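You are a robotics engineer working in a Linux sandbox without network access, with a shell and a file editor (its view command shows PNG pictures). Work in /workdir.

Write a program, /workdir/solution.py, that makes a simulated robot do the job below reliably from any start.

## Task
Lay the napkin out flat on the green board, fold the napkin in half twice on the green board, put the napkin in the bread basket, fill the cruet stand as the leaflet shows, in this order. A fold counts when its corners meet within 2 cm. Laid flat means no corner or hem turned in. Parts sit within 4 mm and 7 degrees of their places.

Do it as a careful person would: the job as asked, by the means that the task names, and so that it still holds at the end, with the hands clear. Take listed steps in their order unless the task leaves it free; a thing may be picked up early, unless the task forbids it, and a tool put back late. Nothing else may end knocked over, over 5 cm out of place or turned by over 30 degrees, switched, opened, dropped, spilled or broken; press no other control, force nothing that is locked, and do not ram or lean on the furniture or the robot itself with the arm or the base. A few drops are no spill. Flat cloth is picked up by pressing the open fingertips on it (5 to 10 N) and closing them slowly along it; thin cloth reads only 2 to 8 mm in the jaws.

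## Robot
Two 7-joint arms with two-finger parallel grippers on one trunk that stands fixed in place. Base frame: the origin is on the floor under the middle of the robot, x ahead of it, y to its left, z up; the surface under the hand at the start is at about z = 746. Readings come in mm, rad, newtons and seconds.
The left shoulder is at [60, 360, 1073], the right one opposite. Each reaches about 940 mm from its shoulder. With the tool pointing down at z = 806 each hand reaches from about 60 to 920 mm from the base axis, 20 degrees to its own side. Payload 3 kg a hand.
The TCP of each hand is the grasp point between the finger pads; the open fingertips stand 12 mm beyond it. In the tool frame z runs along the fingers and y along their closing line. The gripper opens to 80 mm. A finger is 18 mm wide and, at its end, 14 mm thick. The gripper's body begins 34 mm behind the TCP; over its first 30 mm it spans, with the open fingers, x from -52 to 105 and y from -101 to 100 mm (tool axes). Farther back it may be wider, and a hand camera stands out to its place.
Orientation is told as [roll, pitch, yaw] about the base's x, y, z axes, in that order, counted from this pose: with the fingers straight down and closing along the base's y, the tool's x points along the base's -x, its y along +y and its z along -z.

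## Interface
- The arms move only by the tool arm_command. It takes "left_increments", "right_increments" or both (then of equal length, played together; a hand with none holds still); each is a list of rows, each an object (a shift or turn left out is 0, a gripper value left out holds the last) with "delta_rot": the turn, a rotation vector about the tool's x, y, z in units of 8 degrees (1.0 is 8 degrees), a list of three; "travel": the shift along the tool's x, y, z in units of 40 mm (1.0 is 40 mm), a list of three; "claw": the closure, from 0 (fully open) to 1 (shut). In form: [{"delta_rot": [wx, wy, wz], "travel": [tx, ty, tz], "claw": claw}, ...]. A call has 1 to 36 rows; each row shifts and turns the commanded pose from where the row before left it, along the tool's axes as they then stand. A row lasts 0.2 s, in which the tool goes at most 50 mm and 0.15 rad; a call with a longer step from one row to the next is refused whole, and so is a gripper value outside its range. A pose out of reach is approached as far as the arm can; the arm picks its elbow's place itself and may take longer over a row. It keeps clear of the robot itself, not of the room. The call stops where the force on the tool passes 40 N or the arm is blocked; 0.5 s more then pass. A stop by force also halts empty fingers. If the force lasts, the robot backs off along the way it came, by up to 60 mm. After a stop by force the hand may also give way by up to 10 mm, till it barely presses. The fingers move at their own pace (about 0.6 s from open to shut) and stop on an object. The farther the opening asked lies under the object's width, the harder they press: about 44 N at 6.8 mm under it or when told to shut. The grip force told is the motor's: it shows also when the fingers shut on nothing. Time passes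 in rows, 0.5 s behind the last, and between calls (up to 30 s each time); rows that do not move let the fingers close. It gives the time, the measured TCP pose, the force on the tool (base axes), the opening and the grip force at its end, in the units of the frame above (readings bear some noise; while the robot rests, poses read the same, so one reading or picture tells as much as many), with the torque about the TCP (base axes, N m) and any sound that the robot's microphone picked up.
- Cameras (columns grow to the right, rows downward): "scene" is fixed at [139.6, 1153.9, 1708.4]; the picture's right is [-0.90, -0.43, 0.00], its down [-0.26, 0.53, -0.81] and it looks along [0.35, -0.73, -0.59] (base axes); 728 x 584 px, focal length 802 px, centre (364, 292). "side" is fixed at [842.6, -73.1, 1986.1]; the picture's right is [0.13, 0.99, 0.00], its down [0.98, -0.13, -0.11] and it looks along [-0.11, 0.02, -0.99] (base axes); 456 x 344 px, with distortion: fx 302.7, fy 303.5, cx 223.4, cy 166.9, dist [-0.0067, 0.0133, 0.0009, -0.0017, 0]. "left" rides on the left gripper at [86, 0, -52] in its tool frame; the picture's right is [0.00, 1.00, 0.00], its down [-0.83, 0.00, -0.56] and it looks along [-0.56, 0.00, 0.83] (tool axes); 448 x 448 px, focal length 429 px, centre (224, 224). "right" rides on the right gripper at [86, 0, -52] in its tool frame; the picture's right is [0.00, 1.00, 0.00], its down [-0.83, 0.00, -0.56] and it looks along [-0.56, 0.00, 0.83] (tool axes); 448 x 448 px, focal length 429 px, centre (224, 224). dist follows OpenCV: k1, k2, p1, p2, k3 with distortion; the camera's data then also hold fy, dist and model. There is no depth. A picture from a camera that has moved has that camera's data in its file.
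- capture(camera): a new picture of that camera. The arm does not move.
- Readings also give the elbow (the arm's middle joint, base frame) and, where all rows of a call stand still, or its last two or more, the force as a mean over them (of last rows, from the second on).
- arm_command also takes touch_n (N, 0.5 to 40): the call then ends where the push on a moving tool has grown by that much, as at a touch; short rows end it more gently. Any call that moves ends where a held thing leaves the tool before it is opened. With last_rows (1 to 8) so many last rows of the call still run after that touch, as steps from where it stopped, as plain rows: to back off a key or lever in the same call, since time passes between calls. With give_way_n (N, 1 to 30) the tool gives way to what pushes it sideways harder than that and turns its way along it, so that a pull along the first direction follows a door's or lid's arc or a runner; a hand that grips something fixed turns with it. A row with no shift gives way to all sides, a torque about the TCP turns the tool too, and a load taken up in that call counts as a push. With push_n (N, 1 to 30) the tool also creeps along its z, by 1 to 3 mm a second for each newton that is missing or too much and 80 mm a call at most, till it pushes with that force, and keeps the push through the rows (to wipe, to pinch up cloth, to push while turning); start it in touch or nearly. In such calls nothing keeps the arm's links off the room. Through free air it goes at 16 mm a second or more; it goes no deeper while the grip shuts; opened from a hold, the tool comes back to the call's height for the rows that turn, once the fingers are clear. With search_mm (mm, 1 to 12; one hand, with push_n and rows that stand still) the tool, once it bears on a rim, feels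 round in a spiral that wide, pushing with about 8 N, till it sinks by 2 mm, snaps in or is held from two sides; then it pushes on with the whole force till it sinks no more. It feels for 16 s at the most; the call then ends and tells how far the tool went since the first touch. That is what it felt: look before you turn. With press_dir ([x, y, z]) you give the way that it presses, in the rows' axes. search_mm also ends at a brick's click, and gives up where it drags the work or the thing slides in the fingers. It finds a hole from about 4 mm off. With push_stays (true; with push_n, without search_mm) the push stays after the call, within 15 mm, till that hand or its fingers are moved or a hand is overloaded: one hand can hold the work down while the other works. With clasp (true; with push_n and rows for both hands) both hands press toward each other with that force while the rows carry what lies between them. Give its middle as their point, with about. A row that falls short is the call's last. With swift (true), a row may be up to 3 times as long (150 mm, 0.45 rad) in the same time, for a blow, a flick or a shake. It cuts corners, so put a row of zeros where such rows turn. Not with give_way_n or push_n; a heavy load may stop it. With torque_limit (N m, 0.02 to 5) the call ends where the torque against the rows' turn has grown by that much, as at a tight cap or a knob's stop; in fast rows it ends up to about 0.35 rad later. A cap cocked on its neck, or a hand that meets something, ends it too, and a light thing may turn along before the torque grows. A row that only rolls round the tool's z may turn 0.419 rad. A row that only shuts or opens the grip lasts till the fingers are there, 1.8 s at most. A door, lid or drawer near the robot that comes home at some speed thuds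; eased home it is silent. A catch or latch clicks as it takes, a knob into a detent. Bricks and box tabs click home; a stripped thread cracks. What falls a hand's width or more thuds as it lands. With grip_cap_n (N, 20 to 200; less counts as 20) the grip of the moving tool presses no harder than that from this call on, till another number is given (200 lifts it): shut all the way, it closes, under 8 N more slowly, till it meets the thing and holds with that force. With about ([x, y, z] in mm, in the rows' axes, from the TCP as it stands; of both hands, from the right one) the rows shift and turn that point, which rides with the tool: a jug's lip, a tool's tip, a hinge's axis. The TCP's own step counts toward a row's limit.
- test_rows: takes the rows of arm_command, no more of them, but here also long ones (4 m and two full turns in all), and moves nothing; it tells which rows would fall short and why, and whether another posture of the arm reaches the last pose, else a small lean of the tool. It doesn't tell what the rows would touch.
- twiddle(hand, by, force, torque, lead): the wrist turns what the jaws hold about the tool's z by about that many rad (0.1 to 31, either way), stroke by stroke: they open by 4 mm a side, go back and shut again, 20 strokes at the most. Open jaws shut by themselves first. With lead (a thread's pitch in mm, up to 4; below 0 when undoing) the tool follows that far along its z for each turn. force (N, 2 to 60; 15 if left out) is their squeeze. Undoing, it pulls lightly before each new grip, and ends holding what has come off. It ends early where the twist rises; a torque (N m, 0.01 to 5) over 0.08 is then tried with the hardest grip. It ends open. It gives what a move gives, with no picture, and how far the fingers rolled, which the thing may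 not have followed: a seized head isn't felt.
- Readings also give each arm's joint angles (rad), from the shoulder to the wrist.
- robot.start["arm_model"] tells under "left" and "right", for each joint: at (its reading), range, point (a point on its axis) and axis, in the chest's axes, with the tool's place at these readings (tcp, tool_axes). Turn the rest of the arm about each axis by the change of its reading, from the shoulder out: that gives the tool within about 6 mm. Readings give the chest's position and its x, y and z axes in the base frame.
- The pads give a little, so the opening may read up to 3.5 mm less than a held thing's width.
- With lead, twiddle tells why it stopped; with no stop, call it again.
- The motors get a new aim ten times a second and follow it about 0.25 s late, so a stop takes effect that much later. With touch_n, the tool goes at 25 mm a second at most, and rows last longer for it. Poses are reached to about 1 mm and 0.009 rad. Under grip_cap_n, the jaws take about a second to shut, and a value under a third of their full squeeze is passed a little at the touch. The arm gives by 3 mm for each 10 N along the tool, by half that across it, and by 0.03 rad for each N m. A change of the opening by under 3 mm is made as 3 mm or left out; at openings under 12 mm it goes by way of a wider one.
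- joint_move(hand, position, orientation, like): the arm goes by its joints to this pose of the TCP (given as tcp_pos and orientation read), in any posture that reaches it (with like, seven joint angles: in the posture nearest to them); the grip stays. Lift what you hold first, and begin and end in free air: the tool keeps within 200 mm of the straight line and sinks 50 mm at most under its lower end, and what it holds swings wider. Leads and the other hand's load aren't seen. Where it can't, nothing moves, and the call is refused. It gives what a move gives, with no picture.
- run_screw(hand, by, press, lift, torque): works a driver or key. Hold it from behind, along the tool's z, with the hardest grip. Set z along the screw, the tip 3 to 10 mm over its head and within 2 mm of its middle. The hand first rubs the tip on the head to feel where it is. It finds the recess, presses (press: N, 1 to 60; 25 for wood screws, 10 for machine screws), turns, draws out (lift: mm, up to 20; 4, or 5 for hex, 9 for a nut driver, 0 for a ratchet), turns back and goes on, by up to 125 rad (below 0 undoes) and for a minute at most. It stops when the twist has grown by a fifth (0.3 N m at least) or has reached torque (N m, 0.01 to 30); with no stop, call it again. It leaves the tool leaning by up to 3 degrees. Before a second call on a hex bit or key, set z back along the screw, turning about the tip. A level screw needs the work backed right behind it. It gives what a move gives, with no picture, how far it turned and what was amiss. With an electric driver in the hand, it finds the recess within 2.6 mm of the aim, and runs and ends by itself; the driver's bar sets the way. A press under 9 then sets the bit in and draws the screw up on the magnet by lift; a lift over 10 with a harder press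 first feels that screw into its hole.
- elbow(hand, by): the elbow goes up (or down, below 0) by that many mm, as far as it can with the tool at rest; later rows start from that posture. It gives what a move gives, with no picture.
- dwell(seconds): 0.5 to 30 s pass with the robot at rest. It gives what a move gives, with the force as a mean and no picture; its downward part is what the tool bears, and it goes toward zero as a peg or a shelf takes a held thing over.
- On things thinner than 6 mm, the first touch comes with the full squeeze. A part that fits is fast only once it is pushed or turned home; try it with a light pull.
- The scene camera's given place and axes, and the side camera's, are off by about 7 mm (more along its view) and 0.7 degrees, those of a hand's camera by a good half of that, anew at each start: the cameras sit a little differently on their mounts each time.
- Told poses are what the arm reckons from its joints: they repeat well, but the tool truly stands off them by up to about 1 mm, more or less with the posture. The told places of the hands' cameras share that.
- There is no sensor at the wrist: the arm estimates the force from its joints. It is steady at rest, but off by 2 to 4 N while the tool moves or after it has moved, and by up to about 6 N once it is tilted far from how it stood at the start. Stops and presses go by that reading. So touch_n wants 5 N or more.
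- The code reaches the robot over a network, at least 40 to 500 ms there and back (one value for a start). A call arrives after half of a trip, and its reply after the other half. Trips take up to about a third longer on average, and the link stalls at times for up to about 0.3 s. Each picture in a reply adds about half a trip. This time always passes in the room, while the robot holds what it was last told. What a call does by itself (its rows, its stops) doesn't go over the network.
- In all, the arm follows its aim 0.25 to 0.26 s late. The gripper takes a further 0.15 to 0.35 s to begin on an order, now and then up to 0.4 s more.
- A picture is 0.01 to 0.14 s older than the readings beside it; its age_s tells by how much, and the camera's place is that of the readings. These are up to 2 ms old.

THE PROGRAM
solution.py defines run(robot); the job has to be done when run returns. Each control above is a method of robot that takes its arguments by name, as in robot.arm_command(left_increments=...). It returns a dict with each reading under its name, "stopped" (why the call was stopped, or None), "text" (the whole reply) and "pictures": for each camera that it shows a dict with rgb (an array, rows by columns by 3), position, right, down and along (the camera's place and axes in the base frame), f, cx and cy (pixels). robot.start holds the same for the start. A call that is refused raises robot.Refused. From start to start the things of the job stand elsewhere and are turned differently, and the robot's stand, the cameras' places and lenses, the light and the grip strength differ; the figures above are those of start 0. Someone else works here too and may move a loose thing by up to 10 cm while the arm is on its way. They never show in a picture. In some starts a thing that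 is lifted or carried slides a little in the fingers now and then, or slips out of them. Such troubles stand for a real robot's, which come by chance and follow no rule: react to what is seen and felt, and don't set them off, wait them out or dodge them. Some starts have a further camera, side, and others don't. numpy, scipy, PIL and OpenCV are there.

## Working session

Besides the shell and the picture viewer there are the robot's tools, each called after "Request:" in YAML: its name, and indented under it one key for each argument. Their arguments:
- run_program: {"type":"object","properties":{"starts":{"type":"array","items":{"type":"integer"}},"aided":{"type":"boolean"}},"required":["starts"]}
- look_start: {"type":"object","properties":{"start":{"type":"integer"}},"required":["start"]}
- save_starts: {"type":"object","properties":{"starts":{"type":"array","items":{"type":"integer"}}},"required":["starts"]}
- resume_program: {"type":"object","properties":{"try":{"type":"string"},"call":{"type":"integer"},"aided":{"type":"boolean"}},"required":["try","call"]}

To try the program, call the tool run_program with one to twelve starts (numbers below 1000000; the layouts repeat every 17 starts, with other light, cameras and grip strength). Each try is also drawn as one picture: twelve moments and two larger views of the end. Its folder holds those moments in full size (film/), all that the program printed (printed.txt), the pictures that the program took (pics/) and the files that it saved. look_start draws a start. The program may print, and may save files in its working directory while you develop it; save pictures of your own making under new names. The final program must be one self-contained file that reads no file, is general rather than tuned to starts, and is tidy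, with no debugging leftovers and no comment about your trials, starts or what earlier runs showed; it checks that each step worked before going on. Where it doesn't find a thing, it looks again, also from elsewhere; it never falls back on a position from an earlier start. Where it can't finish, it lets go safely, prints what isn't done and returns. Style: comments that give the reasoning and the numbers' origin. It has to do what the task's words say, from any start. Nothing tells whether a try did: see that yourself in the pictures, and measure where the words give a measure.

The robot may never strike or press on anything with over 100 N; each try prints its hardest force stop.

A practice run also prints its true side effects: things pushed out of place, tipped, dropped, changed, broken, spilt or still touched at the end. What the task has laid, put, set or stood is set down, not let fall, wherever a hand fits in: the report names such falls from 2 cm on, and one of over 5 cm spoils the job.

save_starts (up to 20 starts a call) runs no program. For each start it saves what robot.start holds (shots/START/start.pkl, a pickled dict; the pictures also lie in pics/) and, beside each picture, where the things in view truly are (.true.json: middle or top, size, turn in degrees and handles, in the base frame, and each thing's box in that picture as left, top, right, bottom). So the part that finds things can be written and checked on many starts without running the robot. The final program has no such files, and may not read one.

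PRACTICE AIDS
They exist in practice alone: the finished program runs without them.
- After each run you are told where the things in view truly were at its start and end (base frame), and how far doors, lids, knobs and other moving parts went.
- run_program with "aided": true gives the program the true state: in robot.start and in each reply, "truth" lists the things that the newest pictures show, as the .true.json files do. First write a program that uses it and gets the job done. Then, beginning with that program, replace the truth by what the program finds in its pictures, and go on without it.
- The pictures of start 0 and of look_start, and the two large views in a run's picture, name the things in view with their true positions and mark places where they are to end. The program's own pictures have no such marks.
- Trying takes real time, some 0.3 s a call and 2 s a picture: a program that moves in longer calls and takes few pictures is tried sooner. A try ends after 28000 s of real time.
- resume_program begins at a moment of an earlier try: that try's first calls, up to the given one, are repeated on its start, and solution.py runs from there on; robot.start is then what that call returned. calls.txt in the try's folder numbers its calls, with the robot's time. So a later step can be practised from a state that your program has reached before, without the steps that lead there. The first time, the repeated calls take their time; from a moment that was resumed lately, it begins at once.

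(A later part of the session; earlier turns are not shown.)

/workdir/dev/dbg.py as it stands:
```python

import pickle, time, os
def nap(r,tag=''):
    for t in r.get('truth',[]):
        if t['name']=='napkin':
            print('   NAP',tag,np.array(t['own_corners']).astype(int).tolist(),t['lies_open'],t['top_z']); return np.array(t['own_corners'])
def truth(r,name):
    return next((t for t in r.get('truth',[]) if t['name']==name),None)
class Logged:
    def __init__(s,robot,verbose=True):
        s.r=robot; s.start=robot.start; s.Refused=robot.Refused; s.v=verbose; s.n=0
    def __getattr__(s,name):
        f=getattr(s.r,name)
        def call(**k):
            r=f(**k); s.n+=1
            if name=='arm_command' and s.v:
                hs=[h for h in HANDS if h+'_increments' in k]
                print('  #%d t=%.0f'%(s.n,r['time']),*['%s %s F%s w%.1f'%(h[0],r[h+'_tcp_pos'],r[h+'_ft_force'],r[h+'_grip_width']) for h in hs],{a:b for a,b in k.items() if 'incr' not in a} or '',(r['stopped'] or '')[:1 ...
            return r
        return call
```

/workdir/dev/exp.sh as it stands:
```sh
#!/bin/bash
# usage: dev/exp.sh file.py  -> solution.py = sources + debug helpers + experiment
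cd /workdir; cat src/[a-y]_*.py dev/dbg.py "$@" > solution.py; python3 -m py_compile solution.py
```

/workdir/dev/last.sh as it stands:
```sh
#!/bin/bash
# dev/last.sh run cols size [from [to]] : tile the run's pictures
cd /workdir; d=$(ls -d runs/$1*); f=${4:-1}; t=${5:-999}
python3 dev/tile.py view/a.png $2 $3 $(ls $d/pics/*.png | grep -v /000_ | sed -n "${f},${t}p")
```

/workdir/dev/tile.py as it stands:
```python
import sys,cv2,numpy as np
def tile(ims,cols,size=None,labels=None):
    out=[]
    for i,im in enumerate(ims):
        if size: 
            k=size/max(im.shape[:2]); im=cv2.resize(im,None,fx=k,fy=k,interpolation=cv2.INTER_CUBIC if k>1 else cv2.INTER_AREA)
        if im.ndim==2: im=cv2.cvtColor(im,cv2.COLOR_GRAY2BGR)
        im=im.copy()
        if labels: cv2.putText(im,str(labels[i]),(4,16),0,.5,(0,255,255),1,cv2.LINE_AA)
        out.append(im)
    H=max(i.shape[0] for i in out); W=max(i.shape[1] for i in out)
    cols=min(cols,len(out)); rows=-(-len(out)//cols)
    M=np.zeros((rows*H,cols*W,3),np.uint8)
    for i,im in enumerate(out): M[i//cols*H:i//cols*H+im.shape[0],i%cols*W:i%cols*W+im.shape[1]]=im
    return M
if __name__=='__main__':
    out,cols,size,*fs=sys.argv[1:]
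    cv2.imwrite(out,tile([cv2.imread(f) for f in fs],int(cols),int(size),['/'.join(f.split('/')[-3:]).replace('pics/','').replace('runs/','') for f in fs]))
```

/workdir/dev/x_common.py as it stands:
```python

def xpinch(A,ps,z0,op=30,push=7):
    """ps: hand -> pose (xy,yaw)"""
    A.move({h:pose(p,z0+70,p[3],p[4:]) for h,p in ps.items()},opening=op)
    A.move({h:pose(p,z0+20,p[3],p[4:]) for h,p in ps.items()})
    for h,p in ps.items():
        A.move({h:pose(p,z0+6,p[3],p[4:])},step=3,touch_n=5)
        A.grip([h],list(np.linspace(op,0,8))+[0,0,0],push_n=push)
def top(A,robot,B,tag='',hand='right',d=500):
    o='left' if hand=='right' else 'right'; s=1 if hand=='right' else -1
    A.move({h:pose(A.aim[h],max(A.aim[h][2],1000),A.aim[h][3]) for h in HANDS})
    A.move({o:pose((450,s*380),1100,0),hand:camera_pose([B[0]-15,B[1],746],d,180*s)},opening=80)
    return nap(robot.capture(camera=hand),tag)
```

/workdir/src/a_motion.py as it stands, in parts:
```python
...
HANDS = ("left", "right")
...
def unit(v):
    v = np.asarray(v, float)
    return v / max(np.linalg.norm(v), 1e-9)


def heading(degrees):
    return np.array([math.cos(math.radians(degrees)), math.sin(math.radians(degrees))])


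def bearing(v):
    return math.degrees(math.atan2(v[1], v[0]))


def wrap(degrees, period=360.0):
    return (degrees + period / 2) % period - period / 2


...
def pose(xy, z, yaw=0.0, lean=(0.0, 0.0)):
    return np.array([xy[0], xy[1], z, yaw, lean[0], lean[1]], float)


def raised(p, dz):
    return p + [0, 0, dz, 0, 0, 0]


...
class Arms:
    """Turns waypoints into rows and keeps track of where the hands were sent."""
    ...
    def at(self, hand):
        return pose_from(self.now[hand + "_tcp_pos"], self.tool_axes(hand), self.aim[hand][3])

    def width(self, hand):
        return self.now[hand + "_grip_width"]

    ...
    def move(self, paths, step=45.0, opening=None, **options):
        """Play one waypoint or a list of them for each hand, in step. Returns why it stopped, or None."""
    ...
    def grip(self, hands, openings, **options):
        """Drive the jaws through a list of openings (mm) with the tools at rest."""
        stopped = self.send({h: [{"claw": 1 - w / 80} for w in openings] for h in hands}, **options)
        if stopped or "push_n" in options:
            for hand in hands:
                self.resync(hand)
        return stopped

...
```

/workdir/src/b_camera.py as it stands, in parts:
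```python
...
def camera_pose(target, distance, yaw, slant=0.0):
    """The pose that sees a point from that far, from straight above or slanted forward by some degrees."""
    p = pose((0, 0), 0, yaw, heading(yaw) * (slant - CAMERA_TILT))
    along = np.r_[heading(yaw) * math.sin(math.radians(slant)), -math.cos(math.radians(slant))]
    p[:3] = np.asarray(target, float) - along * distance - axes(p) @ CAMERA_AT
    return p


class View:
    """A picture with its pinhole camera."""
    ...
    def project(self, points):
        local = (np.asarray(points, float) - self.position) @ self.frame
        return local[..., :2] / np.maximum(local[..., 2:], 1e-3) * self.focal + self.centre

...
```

View /workdir/view/a.png

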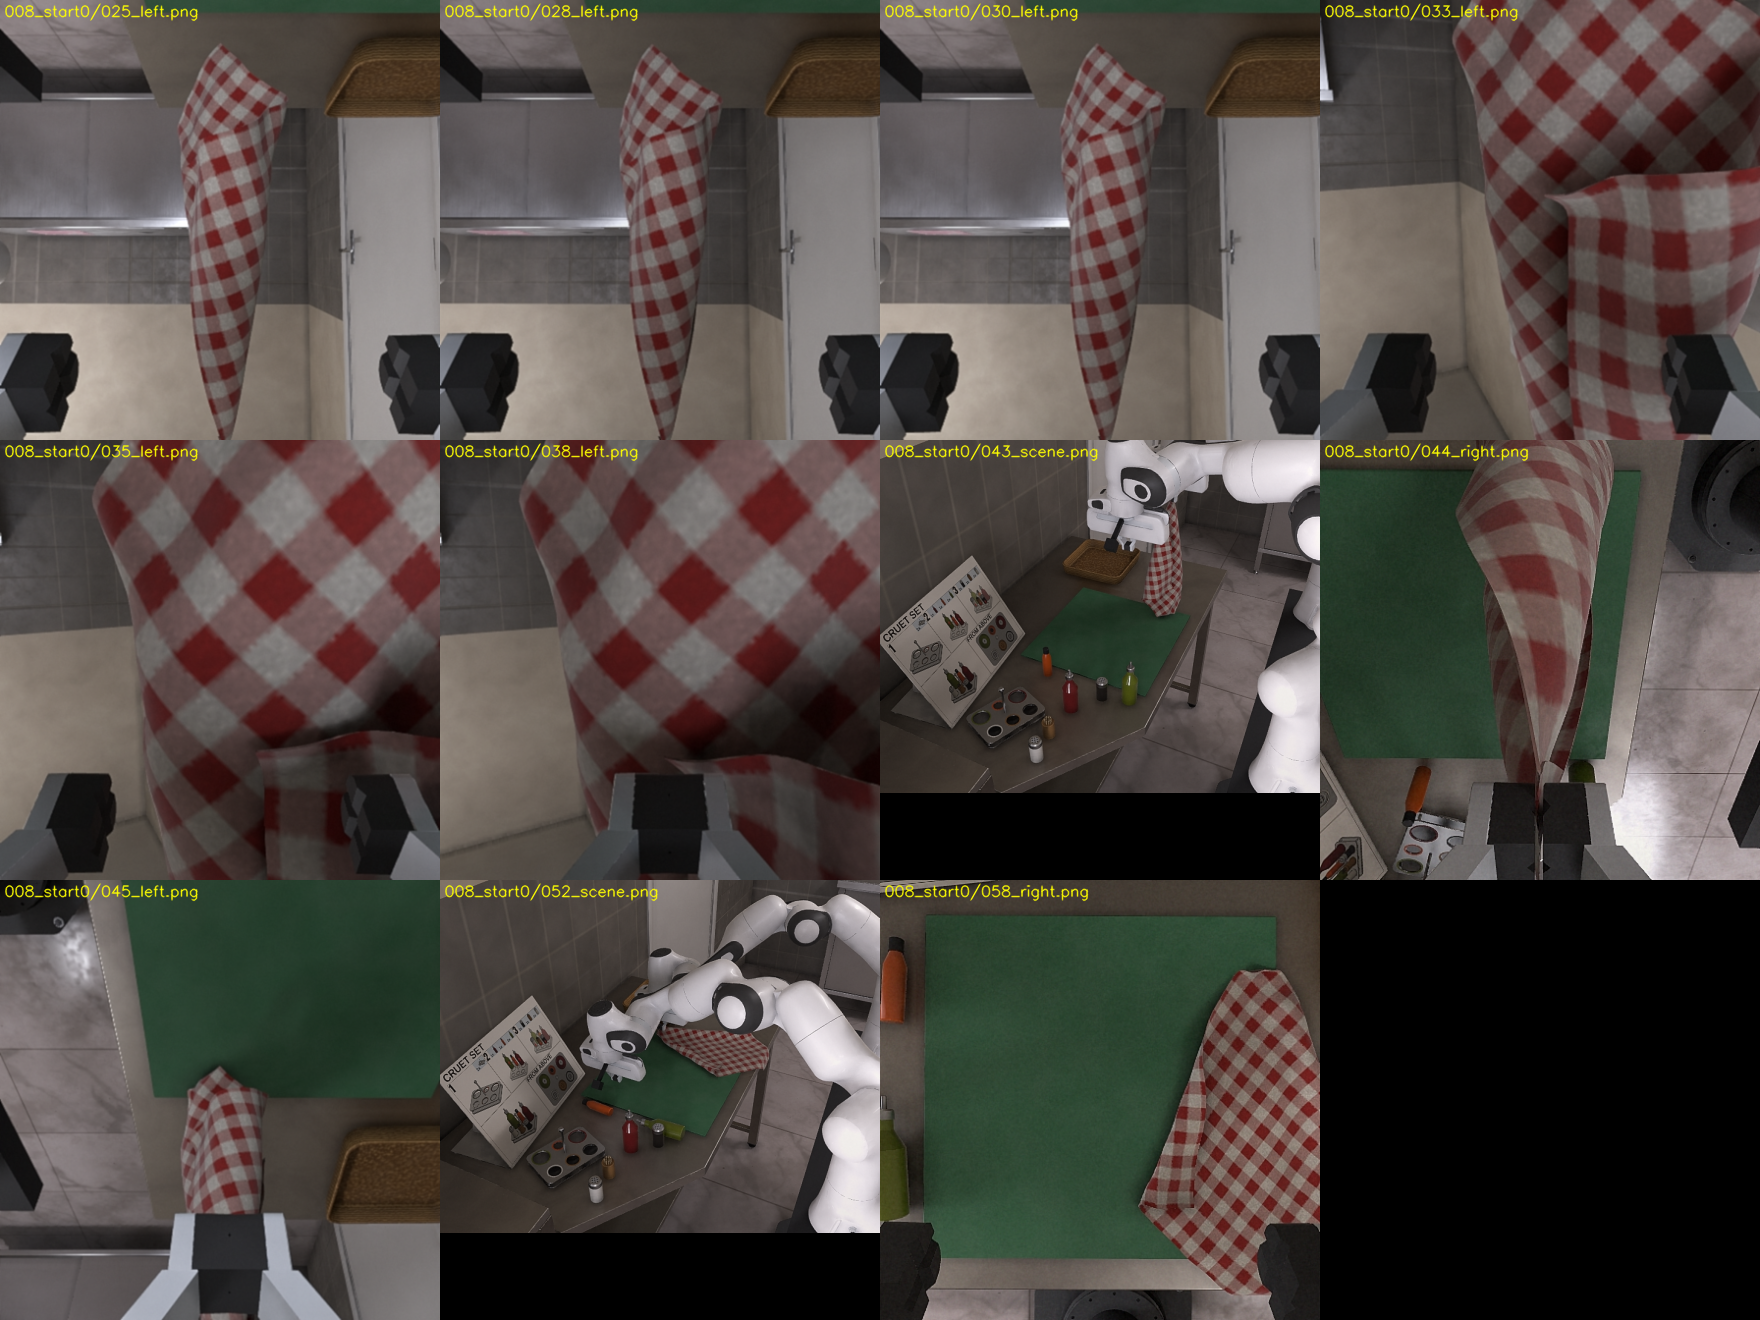

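```bash
cd /workdir; cat > dev/x4.py <<'E'
def run(robot):
    robot=Logged(robot); A=Arms(robot)
    B=np.array([645,40.])
    c=np.array([496,-71,980.]); y=-15; d=heading(y)
    A.move({'left':pose((400,150),1050,y,d*60)},step=40,opening=34)
    A.move({'left':pose(c[:2]-d*70,c[2]+25,y,d*70)},step=25,opening=34)
    K=nap(robot.capture(camera='left'))
    c=K[0]
    A.move({'left':pose(c[:2]+d*12,c[2]+8,y,d*70)},step=15)
    K=nap(robot.capture(camera='left'))
    A.grip(['left'],[20,0,0])
    K=nap(robot.capture(camera='left'))
    if A.width('left')<.5: return
    A.move({'left':pose((540,110),1100,-60,(10,-30)),'right':pose((540,-130),1180,90)},step=20)
    A.move({'left':pose((540,120),1150,-60),'right':pose((540,-150),1150,90)},step=20)
    A.move({'left':pose((540,150),1150,-60),'right':pose((540,-180),1150,90)},step=2,touch_n=5)
    nap(robot.capture(camera='scene'))
    robot.capture(camera='right');robot.capture(camera='left')
    L,R=A.aim['left'].copy(),A.aim['right'].copy(); L[1]+=10-3;R[1]+=10+3
    def both(x,z): return {'left':pose((x,L[1]),z,L[3],L[4:]),'right':pose((x,R[1]),z,R[3])}
    A.move(both(360,1150),step=25); A.move(both(360,900),step=25)
    A.move(both(520,800),step=25); A.move(both(770,780),step=25); 
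    nap(robot.capture(camera='scene'))
    A.grip(HANDS,[10,20,30,40,40])
    A.move({h:raised(A.aim[h],100) for h in HANDS},step=25)
    top(A,robot,B)
E
dev/exp.sh dev/x_common.py dev/x4.py; sed -n 17,24p runs/008_start0/calls.txt
```

```text
17 25.6 s arm_command
18 28.3 s dwell
19 28.6 s capture
20 31.4 s dwell
21 31.7 s capture
22 34.5 s dwell
23 34.8 s capture
24 37.9 s arm_command
```

Request:
resume_program:
  try: "008_start0"
  call: 23
  aided: true

```text
start 0: the program ran to its end; ended at 81 s after 23 calls; force stops 0; side effects: none; picture: runs/009_start0/film.png
truly, at the start (base frame, mm): napkin middle [586.0, -309.0, 758.0], its own corners [[638.0, -295.0, 740.0], [674.0, -344.0, 762.0], [602.0, -392.0, 778.0], [512.0, -215.0, 741.0]], 29% lying open; green board top [645.0, 40.0, 746.0], turned 90.0 degrees; bread basket top [860.0, -352.0, 745.0], turned -89.0 degrees; cruet stand middle [739.0, 482.0, 796.0], turned -112.0 degrees; oil cruet middle [476.0, 279.0, 810.0], turned -132.0 degrees; chilli oil bottle middle [731.0, 284.0, 789.0], turned -150.0 degrees; vinegar cruet middle [606.0, 373.0, 810.0], turned -104.0 degrees; salt shaker middle [603.0, 552.0, 773.0], turned 129.0 degrees; toothpick holder middle [612.0, 479.0, 771.0], turned -154.0 degrees; pepper shaker middle [548.0, 302.0, 773.0], turned 99.0 degrees; cruet stand leaflet middle [965.0, 375.0, 873.0], turned -84.0 degrees
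truly, at the end (base frame, mm): napkin middle [637.0, -38.0, 746.0], its own corners [[788.0, 147.0, 747.0], [455.0, 112.0, 747.0], [488.0, -221.0, 741.0], [799.0, -168.0, 766.0]], 98% lying open; green board top [645.0, 40.0, 746.0], turned 90.0 degrees; bread basket top [860.0, -352.0, 745.0], turned -89.0 degrees; cruet stand middle [739.0, 482.0, 796.0], turned -112.0 degrees; oil cruet middle [476.0, 279.0, 810.0], turned -132.0 degrees; chilli oil bottle middle [731.0, 284.0, 789.0], turned -150.0 degrees; vinegar cruet middle [606.0, 373.0, 810.0], turned -104.0 degrees; salt shaker middle [603.0, 552.0, 773.0], turned 129.0 degrees; toothpick holder middle [612.0, 479.0, 771.0], turned -154.0 degrees; pepper shaker middle [548.0, 302.0, 773.0], turned 99.0 degrees
  #1 t=40 l [399.6, 150.4, 1049.9] F[0.6, 1.0, 2.4] w33.7  
  #2 t=43 l [426.9, -52.5, 1004.6] F[0.0, 1.7, 0.4] w33.7  
   NAP  [[495, -70, 980], [532, -106, 821], [588, -100, 979], [535, -99, 1248]] 0.14 1267.0
  #4 t=45 l [505.1, -73.5, 987.4] F[-0.9, 2.0, 0.7] w33.7  
   NAP  [[513, -75, 976], [532, -104, 822], [589, -100, 980], [535, -99, 1248]] 0.14 1268.0
  #6 t=48 l [505.4, -73.0, 987.4] F[-0.8, 2.5, 0.7] w1.3  
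   NAP  [[514, -75, 977], [534, -103, 822], [589, -99, 980], [535, -99, 1248]] 0.13 1268.0
  #8 t=52 l [539.8, 110.2, 1100.0] F[1.9, -0.3, 0.6] w1.3 r [540.6, -130.6, 1180.9] F[0.3, -0.7, -0.3] w2.0  
  #9 t=54 l [539.9, 119.9, 1149.4] F[0.5, 0.3, 0.3] w1.3 r [541.0, -150.1, 1150.2] F[0.6, -1.3, 0.6] w2.0  
  #10 t=58 l [540.2, 143.7, 1149.6] F[-0.4, -1.0, -0.6] w1.3 r [540.9, -174.9, 1149.8] F[1.3, 2.0, -0.2] w2.0 {'touch_n': 5} stopped in row 15 (left hand): the force on the tool changed by as much as was asked; the commanded pose now l
   NAP  [[537, 148, 1137], [549, 93, 807], [552, -234, 850], [536, -174, 1128]] 0.08 1149.0
  #14 t=62 l [359.6, 152.0, 1150.5] F[2.1, -1.6, -1.0] w1.3 r [360.2, -163.0, 1149.0] F[0.8, 2.4, 0.7] w2.0  
  #15 t=64 l [359.2, 152.6, 900.4] F[1.1, -0.9, 0.8] w1.3 r [360.8, -163.6, 900.1] F[0.3, 0.7, 0.1] w2.0  
  #16 t=67 l [519.6, 150.0, 799.6] F[-0.9, 0.2, 1.7] w1.3 r [520.5, -162.9, 799.9] F[0.4, 0.8, 0.9] w2.0  
  #17 t=70 l [769.3, 148.7, 779.1] F[0.4, -0.3, 0.8] w1.3 r [769.8, -162.5, 781.5] F[-0.2, 0.5, -0.2] w2.0  
   NAP  [[767, 154, 767], [453, 113, 747], [488, -219, 741], [764, -162, 759]] 0.94 781.0
  #19 t=73 l [769.5, 149.2, 779.4] F[0.8, 1.2, 1.1] w40.3 r [769.9, -162.9, 780.9] F[0.3, -1.3, -1.3] w39.8  
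  #20 t=75 l [769.5, 148.7, 879.3] F[1.7, 0.6, 0.7] w40.3 r [770.0, -162.6, 880.3] F[0.6, -0.6, -0.8] w39.8  
  #21 t=76 l [768.9, 150.5, 1000.5] F[0.6, -0.4, -0.4] w40.3 r [769.8, -162.6, 999.4] F[1.7, 0.3, 0.4] w39.8  
  #22 t=80 l [451.9, 381.5, 1097.7] F[0.7, 0.6, 0.0] w80.1 r [588.8, 39.7, 1153.6] F[1.7, -1.5, 0.6] w79.9  
   NAP  [[788, 147, 747], [455, 112, 747], [488, -221, 741], [799, -168, 766]] 0.98 766.0
```

```bash
cd /workdir; dev/last.sh 009 4 440 2
```

```text
(no output)
```

View /workdir/view/a.png

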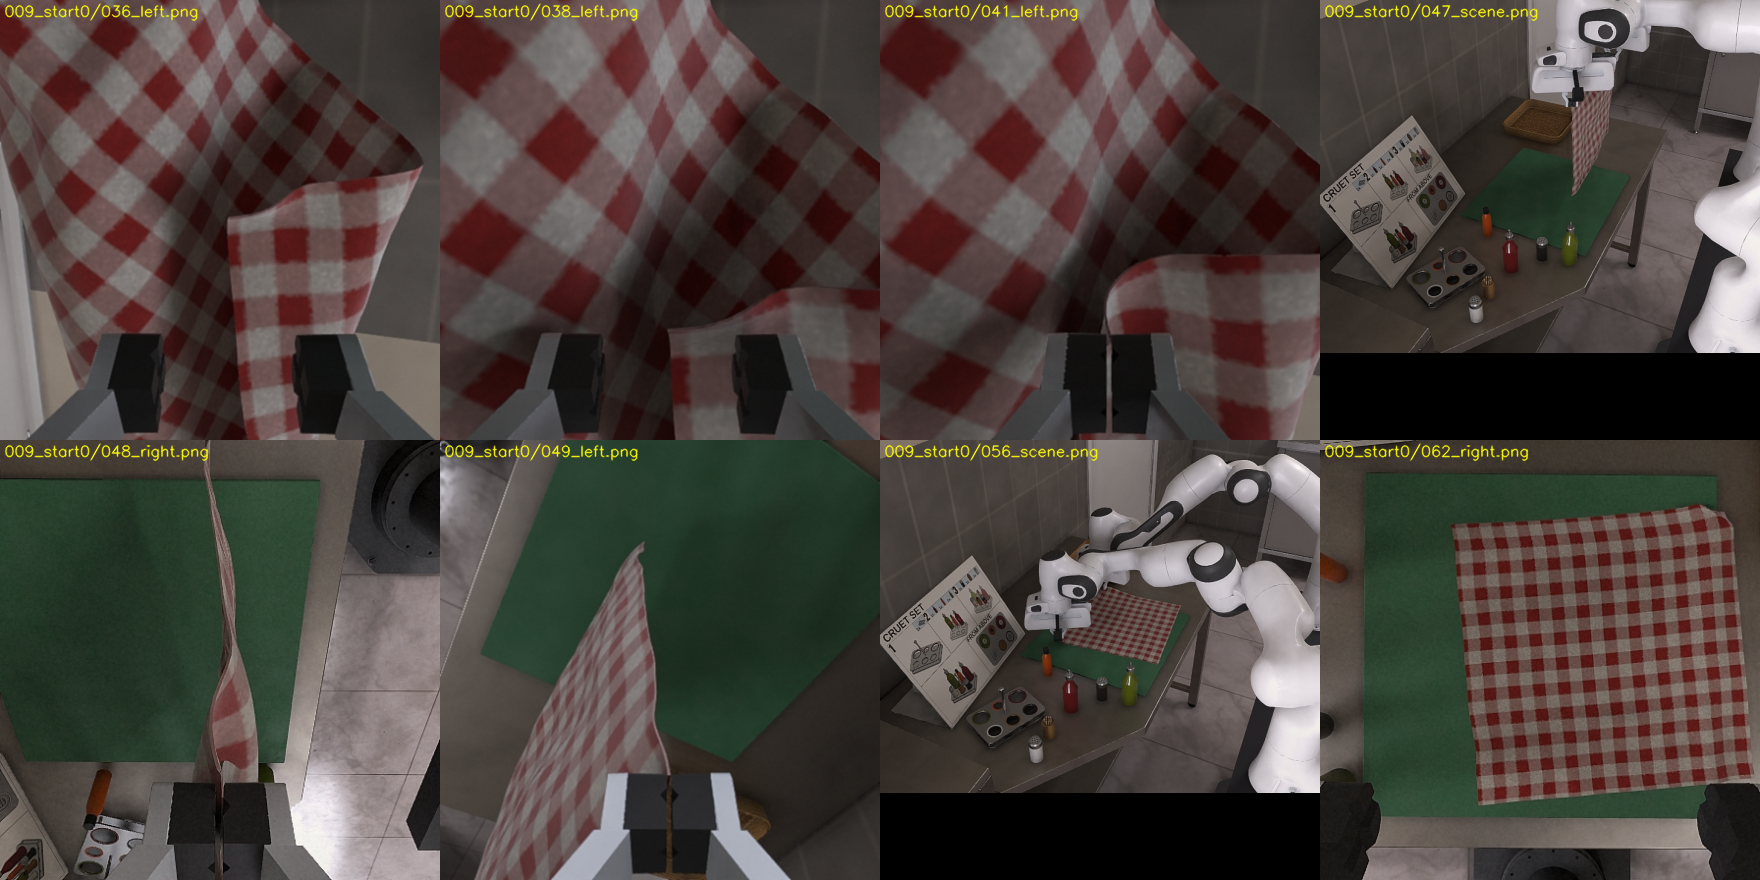

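```bash
cd /workdir; cat > dev/base.py <<'E'
import glob,json,os,sys,pickle
import numpy as np,cv2
sys.path.insert(0,'/workdir/dev')
from tile import tile
exec(''.join(open(f).read() for f in sorted(glob.glob('/workdir/src/[a-y]_*.py'))))
def loadpic(f):
    d=json.load(open(f[:-4]+'.json')); d['rgb']=cv2.imread(f)[...,::-1].copy(); return d
def loadview(f): return View(loadpic(f))
def save(name,im): cv2.imwrite('/workdir/view/'+name+'.png',im[...,::-1] if im.ndim==3 else im)
E
cat > dev/t1.py <<'E'
exec(open('/workdir/dev/base.py').read())
v=loadview('runs/009_start0/pics/062_right.png')
c0,c1,c2=np.array([788,147.]),np.array([455,112.]),np.array([488,-221.])
u=unit(c2-c1); w=unit(c0-c1)
g=np.mgrid[-20:355:1/3,-20:355:1/3]
P=c1+g[1][...,None]*u+(335-g[0][...,None])*w
px=v.project(np.dstack([P,np.full(P.shape[:2],747.)])).astype(np.float32)
im=cv2.remap(v.rgb,px[...,0],px[...,1],cv2.INTER_CUBIC)
save('a',im)
f=im.astype(float); r=(f[...,0]-f[...,1])/(f[...,0]+f[...,1])
for prof in (r[200:900].mean(0),r[:,150:800].mean(1)):
    m=np.median(prof[100:1000]); i=np.where(np.diff((prof>m)*1))[0]
    print(np.round(i/3-20,1), np.round(prof[::6],2)[5:20],np.round(prof[::6],2)[-20:])
E
python3 dev/t1.py; tail -1 runs/009_start0/calls.txt
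```

```text
[  3.3   7.3  22.   36.7  50.7  65.3  80.   95.  109.3 124.7 138.7 154.
 168.3 183.7 198.  213.  227.3 242.7 257.  271.7 286.3 301.  313.  326.3] [-0.21 -0.21 -0.21 -0.21 -0.21 -0.2  -0.02  0.27  0.33  0.17  0.1   0.1
  0.09  0.09  0.1 ] [0.29 0.32 0.34 0.34 0.33 0.23 0.13 0.09 0.07 0.06 0.06 0.06 0.06  nan
  nan  nan  nan  nan  nan  nan]
[  5.3   9.   21.   35.3  48.3  64.   78.   93.3 107.3 122.7 136.7 152.
 166.3 181.3 196.  211.  225.3 240.3 254.7 268.7 283.3 298.  312.7 327.3] [-0.23 -0.23 -0.23 -0.23 -0.22 -0.19 -0.1   0.06  0.24  0.25  0.14  0.1
  0.09  0.09  0.1 ] [ 0.35  0.36  0.35  0.35  0.35  0.34  0.14  0.08 -0.01 -0.19 -0.21 -0.21
 -0.21 -0.21 -0.21 -0.21 -0.21 -0.19 -0.17 -0.15]
46 80.6 s capture/workdir/dev/t1.py:10: RuntimeWarning: invalid value encountered in divide
  f=im.astype(float); r=(f[...,0]-f[...,1])/(f[...,0]+f[...,1])
```

View /workdir/view/a.png

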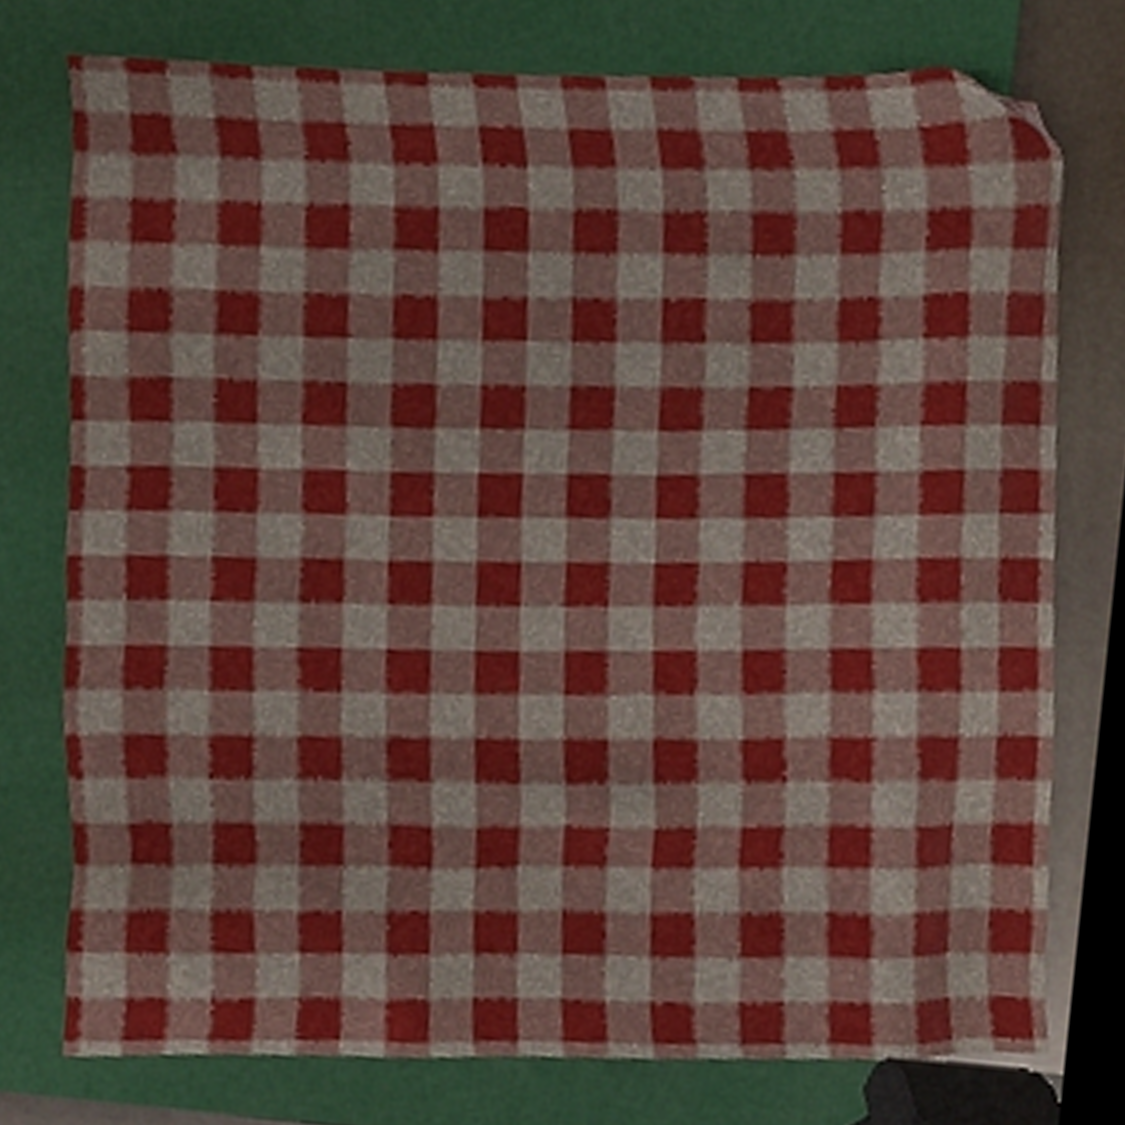

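```bash
cd /workdir; cat >> dev/x_common.py <<'E'
def close_look(A,robot,h,xy,yaw,d=170,slant=30,tag=''):
    A.move({h:camera_pose([xy[0],xy[1],750],d,yaw,slant)},opening=80)
    return nap(robot.capture(camera=h),tag)
def xp(A,h,xy,yaw,op,push=7,n=8,z0=746,lean=(0,0),**kw):
    A.move({h:pose(xy,z0+40,yaw,lean)},opening=op,**kw)
    A.move({h:pose(xy,z0+16,yaw,lean)})
    A.grip([h],[op]*2+list(np.linspace(op,0,n+1))[1:]+[0,0],push_n=push)
    return A.width(h)
E
cat > dev/x5.py <<'E'
def run(robot):
    robot=Logged(robot,0); A=Arms(robot)
    K=nap(robot.start)
    close_look(A,robot,'right',K[3],60)
    A.move({'right':pose((450,-380),1000,0)})
    h='left'
    for (dist,op,ang,push,cap) in [(28,30,45,7,20),(18,30,45,7,20),(10,30,45,7,20),(22,24,0,7,20),(12,30,0,7,20),(22,20,45,7,20)]:
        c=K[1,:2]; u=unit(K[0,:2]-c); w=unit(K[2,:2]-c)
        if ang==45: d=unit(u+w); xy=c+d*dist
        else: d=u; xy=c+u*dist+w*12
        yaw=bearing(d)-90+(180 if ang==45 else 0); yaw=wrap(yaw)
        if ang==45: yaw=bearing(d)+90
        w0=xp(A,h,xy,yaw,op,push,grip_cap_n=cap)
        z=A.at(h)[2]; f=A.now[h+'_grasp_force']
        A.move({h:raised(A.aim[h],30)},step=15); w1=A.width(h)
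        print('TEST',dist,op,ang,push,cap,'->',w0,w1,'z',z,'grip',f,'t',A.now['time'])
        nap(robot.capture(camera=h),'lifted')
        A.move({h:raised(A.aim[h],-22)},step=15)
        A.grip([h],[15,op+5,op+5])
        A.move({h:raised(A.aim[h],40)},step=25)
        K=close_look(A,robot,h,c,0,tag='after')
E
dev/exp.sh dev/x_common.py dev/x5.py
```

```text
(no output)
```

Request:
resume_program:
  try: "009_start0"
  call: 46
  aided: true

```text
start 0: the program ran to its end; ended at 191 s after 63 calls; force stops 0; side effects: none; picture: runs/010_start0/film.png
truly, at the start (base frame, mm): napkin middle [586.0, -309.0, 758.0], its own corners [[638.0, -295.0, 740.0], [674.0, -344.0, 762.0], [602.0, -392.0, 778.0], [512.0, -215.0, 741.0]], 29% lying open; green board top [645.0, 40.0, 746.0], turned 90.0 degrees; bread basket top [860.0, -352.0, 745.0], turned -89.0 degrees; cruet stand middle [739.0, 482.0, 796.0], turned -112.0 degrees; oil cruet middle [476.0, 279.0, 810.0], turned -132.0 degrees; chilli oil bottle middle [731.0, 284.0, 789.0], turned -150.0 degrees; vinegar cruet middle [606.0, 373.0, 810.0], turned -104.0 degrees; salt shaker middle [603.0, 552.0, 773.0], turned 129.0 degrees; toothpick holder middle [612.0, 479.0, 771.0], turned -154.0 degrees; pepper shaker middle [548.0, 302.0, 773.0], turned 99.0 degrees; cruet stand leaflet middle [965.0, 375.0, 873.0], turned -84.0 degrees
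truly, at the end (base frame, mm): napkin middle [586.0, 4.0, 747.0], its own corners [[730.0, 192.0, 747.0], [406.0, 139.0, 741.0], [442.0, -182.0, 747.0], [757.0, -121.0, 767.0]], 98% lying open; green board top [645.0, 40.0, 746.0], turned 90.0 degrees; bread basket top [860.0, -352.0, 745.0], turned -89.0 degrees; cruet stand middle [739.0, 482.0, 796.0], turned -112.0 degrees; oil cruet middle [476.0, 279.0, 810.0], turned -132.0 degrees; chilli oil bottle middle [731.0, 284.0, 789.0], turned -150.0 degrees; vinegar cruet middle [606.0, 373.0, 810.0], turned -104.0 degrees; salt shaker middle [603.0, 552.0, 773.0], turned 129.0 degrees; toothpick holder middle [612.0, 479.0, 771.0], turned -154.0 degrees; pepper shaker middle [548.0, 302.0, 773.0], turned 99.0 degrees
   NAP  [[788, 147, 747], [455, 112, 747], [488, -221, 741], [799, -168, 766]] 0.98 766.0
   NAP  [[788, 147, 747], [455, 112, 747], [488, -221, 741], [799, -168, 766]] 0.98 766.0
TEST 28 30 45 7 20 -> 2.0 2.0 z 759.6 grip 21.8 t 98.7
   NAP lifted [[781, 152, 747], [472, 98, 764], [480, -215, 741], [792, -160, 767]] 0.97 789.0
   NAP after [[781, 152, 747], [454, 112, 747], [480, -215, 741], [792, -160, 767]] 0.98 767.0
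TEST 18 30 45 7 20 -> 2.0 2.0 z 759.8 grip 22.9 t 114.1
   NAP lifted [[771, 160, 747], [465, 103, 767], [469, -206, 741], [786, -154, 767]] 0.97 786.0
   NAP after [[771, 159, 747], [448, 118, 747], [469, -206, 741], [786, -154, 767]] 0.98 767.0
TEST 10 30 45 7 20 -> 2.0 2.0 z 759.8 grip 22.5 t 129.6
   NAP lifted [[760, 168, 747], [449, 117, 766], [459, -198, 741], [776, -145, 767]] 0.97 786.0
   NAP after [[760, 168, 747], [436, 128, 746], [459, -198, 741], [776, -145, 767]] 0.98 767.0
TEST 22 24 0 7 20 -> 1.5 1.5 z 759.9 grip 22.8 t 147.2
   NAP lifted [[752, 178, 747], [447, 134, 762], [448, -183, 747], [766, -138, 767]] 0.97 786.0
   NAP after [[751, 178, 747], [427, 135, 741], [448, -183, 747], [767, -138, 767]] 0.97 767.0
TEST 12 30 0 7 20 -> 2.0 2.0 z 759.8 grip 22.7 t 166.1
   NAP lifted [[733, 190, 747], [434, 119, 762], [447, -186, 746], [762, -125, 767]] 0.96 788.0
   NAP after [[733, 189, 747], [410, 134, 741], [447, -186, 746], [762, -125, 767]] 0.98 767.0
TEST 22 20 45 7 20 -> 2.0 2.0 z 759.4 grip 20.5 t 183.7
   NAP lifted [[730, 192, 747], [425, 129, 759], [442, -182, 747], [757, -121, 767]] 0.97 786.0
   NAP after [[730, 192, 747], [406, 139, 741], [442, -182, 747], [757, -121, 767]] 0.98 767.0
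```

```bash
cd /workdir; dev/last.sh 010 5 380 2
```

```text
(no output)
```

View /workdir/view/a.png

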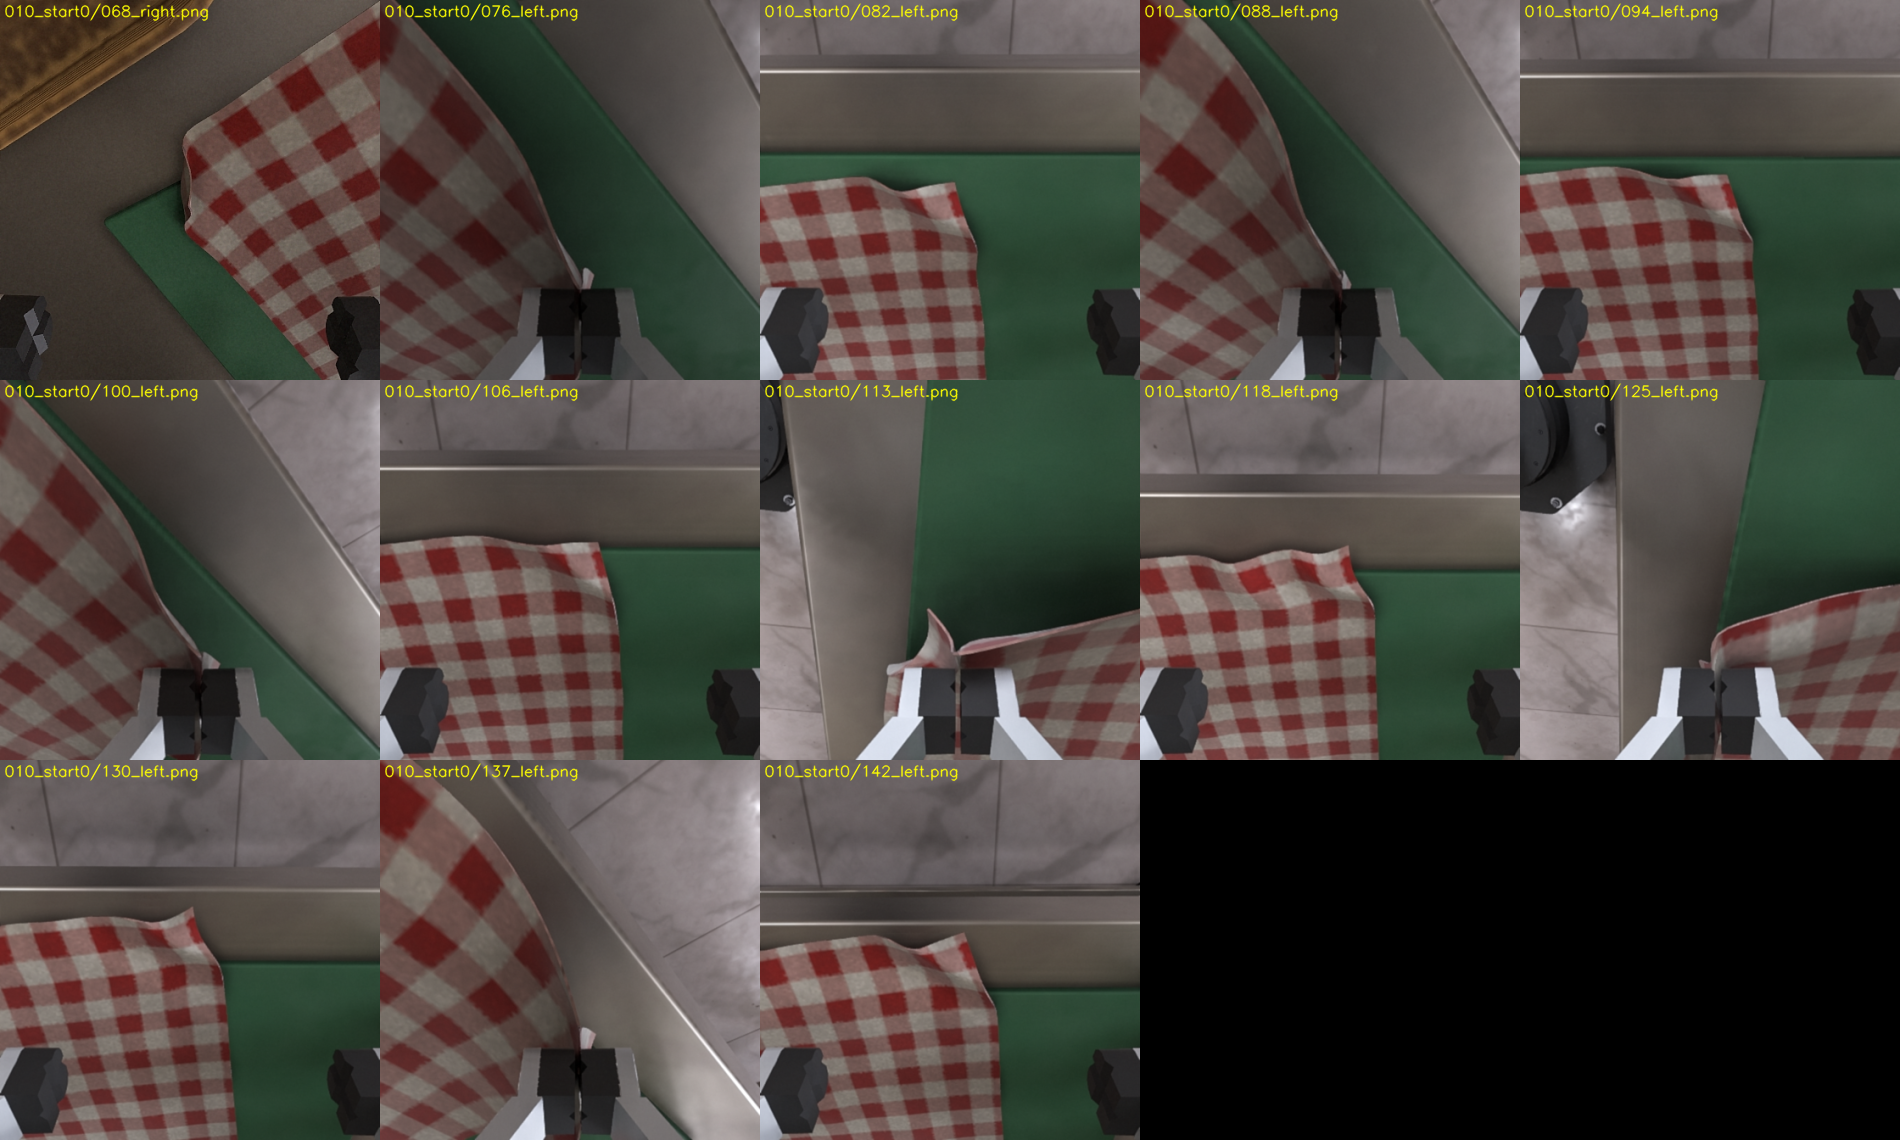

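```bash
cd /workdir; cat > dev/x6.py <<'E'
def run(robot):
    robot=Logged(robot,1); A=Arms(robot)
    K=nap(robot.start)
    h='right'
    for yaw in (120,45,0):
        close_look(A,robot,h,K[3],yaw,d=140,slant=40)
    xp(A,'left',(620,0),-45,0,z0=746,push=8) if 0 else None
    A.move({'left':pose((600,60),900,-60)},opening=0); A.move({'left':pose((600,60),764,-60)})
    A.grip(['left'],[0,0,0],push_n=12,push_stays=True)
    c=K[3,:2]; d=unit(c-K[1,:2]); yaw=bearing(d)+90
    A.move({h:pose(c-d*50,800,yaw)},opening=0); A.move({h:pose(c-d*50,763,yaw)})
    A.move({h:pose(c+d*35,763,yaw)},step=6,push_n=3)
    A.move({h:raised(A.aim[h],50)})
    close_look(A,robot,h,K[3],45,d=140,slant=40)
E
dev/exp.sh dev/x_common.py dev/x6.py
```

```text
(no output)
```

Request:
resume_program:
  try: "009_start0"
  call: 46
  aided: true

```text
start 0: the program ran to its end; ended at 106 s after 15 calls; force stops 0; side effects: napkin is still touched; picture: runs/011_start0/film.png
truly, at the start (base frame, mm): napkin middle [586.0, -309.0, 758.0], its own corners [[638.0, -295.0, 740.0], [674.0, -344.0, 762.0], [602.0, -392.0, 778.0], [512.0, -215.0, 741.0]], 29% lying open; green board top [645.0, 40.0, 746.0], turned 90.0 degrees; bread basket top [860.0, -352.0, 745.0], turned -89.0 degrees; cruet stand middle [739.0, 482.0, 796.0], turned -112.0 degrees; oil cruet middle [476.0, 279.0, 810.0], turned -132.0 degrees; chilli oil bottle middle [731.0, 284.0, 789.0], turned -150.0 degrees; vinegar cruet middle [606.0, 373.0, 810.0], turned -104.0 degrees; salt shaker middle [603.0, 552.0, 773.0], turned 129.0 degrees; toothpick holder middle [612.0, 479.0, 771.0], turned -154.0 degrees; pepper shaker middle [548.0, 302.0, 773.0], turned 99.0 degrees; cruet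 stand leaflet middle [965.0, 375.0, 873.0], turned -84.0 degrees
truly, at the end (base frame, mm): napkin middle [647.0, -40.0, 746.0], its own corners [[792.0, 128.0, 747.0], [459.0, 103.0, 747.0], [510.0, -218.0, 741.0], [832.0, -183.0, 754.0]], 93% lying open; green board top [645.0, 40.0, 746.0], turned 90.0 degrees; bread basket top [860.0, -352.0, 745.0], turned -89.0 degrees; cruet stand middle [739.0, 482.0, 796.0], turned -112.0 degrees; oil cruet middle [476.0, 279.0, 810.0], turned -132.0 degrees; chilli oil bottle middle [731.0, 284.0, 789.0], turned -150.0 degrees; vinegar cruet middle [606.0, 373.0, 810.0], turned -104.0 degrees; salt shaker middle [603.0, 552.0, 773.0], turned 129.0 degrees; toothpick holder middle [612.0, 479.0, 771.0], turned -154.0 degrees; pepper shaker middle [548.0, 302.0, 773.0], turned 99.0 degrees; bread basket middle [860.0, -352.0, 760.0], turned -89.0 degrees
   NAP  [[788, 147, 747], [455, 112, 747], [488, -221, 741], [799, -168, 766]] 0.98 766.0
  #1 t=84 r [797.9, -168.4, 813.0] F[1.5, -0.6, -0.7] w79.9  
   NAP  [[788, 147, 747], [455, 112, 747], [488, -221, 741], [799, -168, 766]] 0.98 766.0
  #3 t=88 r [800.6, -166.7, 814.4] F[1.0, -1.5, -0.7] w79.9  
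   NAP  [[788, 147, 747], [455, 112, 747], [488, -221, 741], [799, -168, 766]] 0.98 766.0
  #5 t=90 r [801.0, -167.2, 815.0] F[0.0, -0.9, -0.7] w79.9  
   NAP  [[788, 147, 747], [455, 112, 747], [488, -221, 741], [799, -168, 766]] 0.98 766.0
  #7 t=93 l [599.1, 60.1, 898.6] F[0.8, 1.3, 0.5] w0.0  
  #8 t=95 l [601.6, 60.6, 765.2] F[-1.5, 0.9, 1.8] w0.0  
  #9 t=96 l [601.8, 59.9, 759.6] F[-1.8, 1.2, 7.2] w0.0 {'push_n': 12, 'push_stays': True} 
  #10 t=98 r [759.1, -136.6, 800.1] F[1.7, 0.5, -1.8] w0.0  
  #11 t=100 r [760.0, -137.3, 762.5] F[0.1, -0.5, -0.9] w0.0  
  #12 t=103 r [826.2, -190.5, 757.7] F[0.9, -1.3, -0.1] w0.0 {'push_n': 3} 
  #13 t=104 r [826.6, -190.3, 807.8] F[1.3, -0.5, -0.2] w0.0  
  #14 t=106 r [799.5, -167.8, 814.0] F[1.5, -1.0, 0.5] w79.6  
   NAP  [[792, 128, 747], [459, 103, 747], [510, -218, 741], [832, -183, 754]] 0.93 755.0
```

```bash
cd /workdir; dev/last.sh 011 4 480 2
```

```text
(no output)
```

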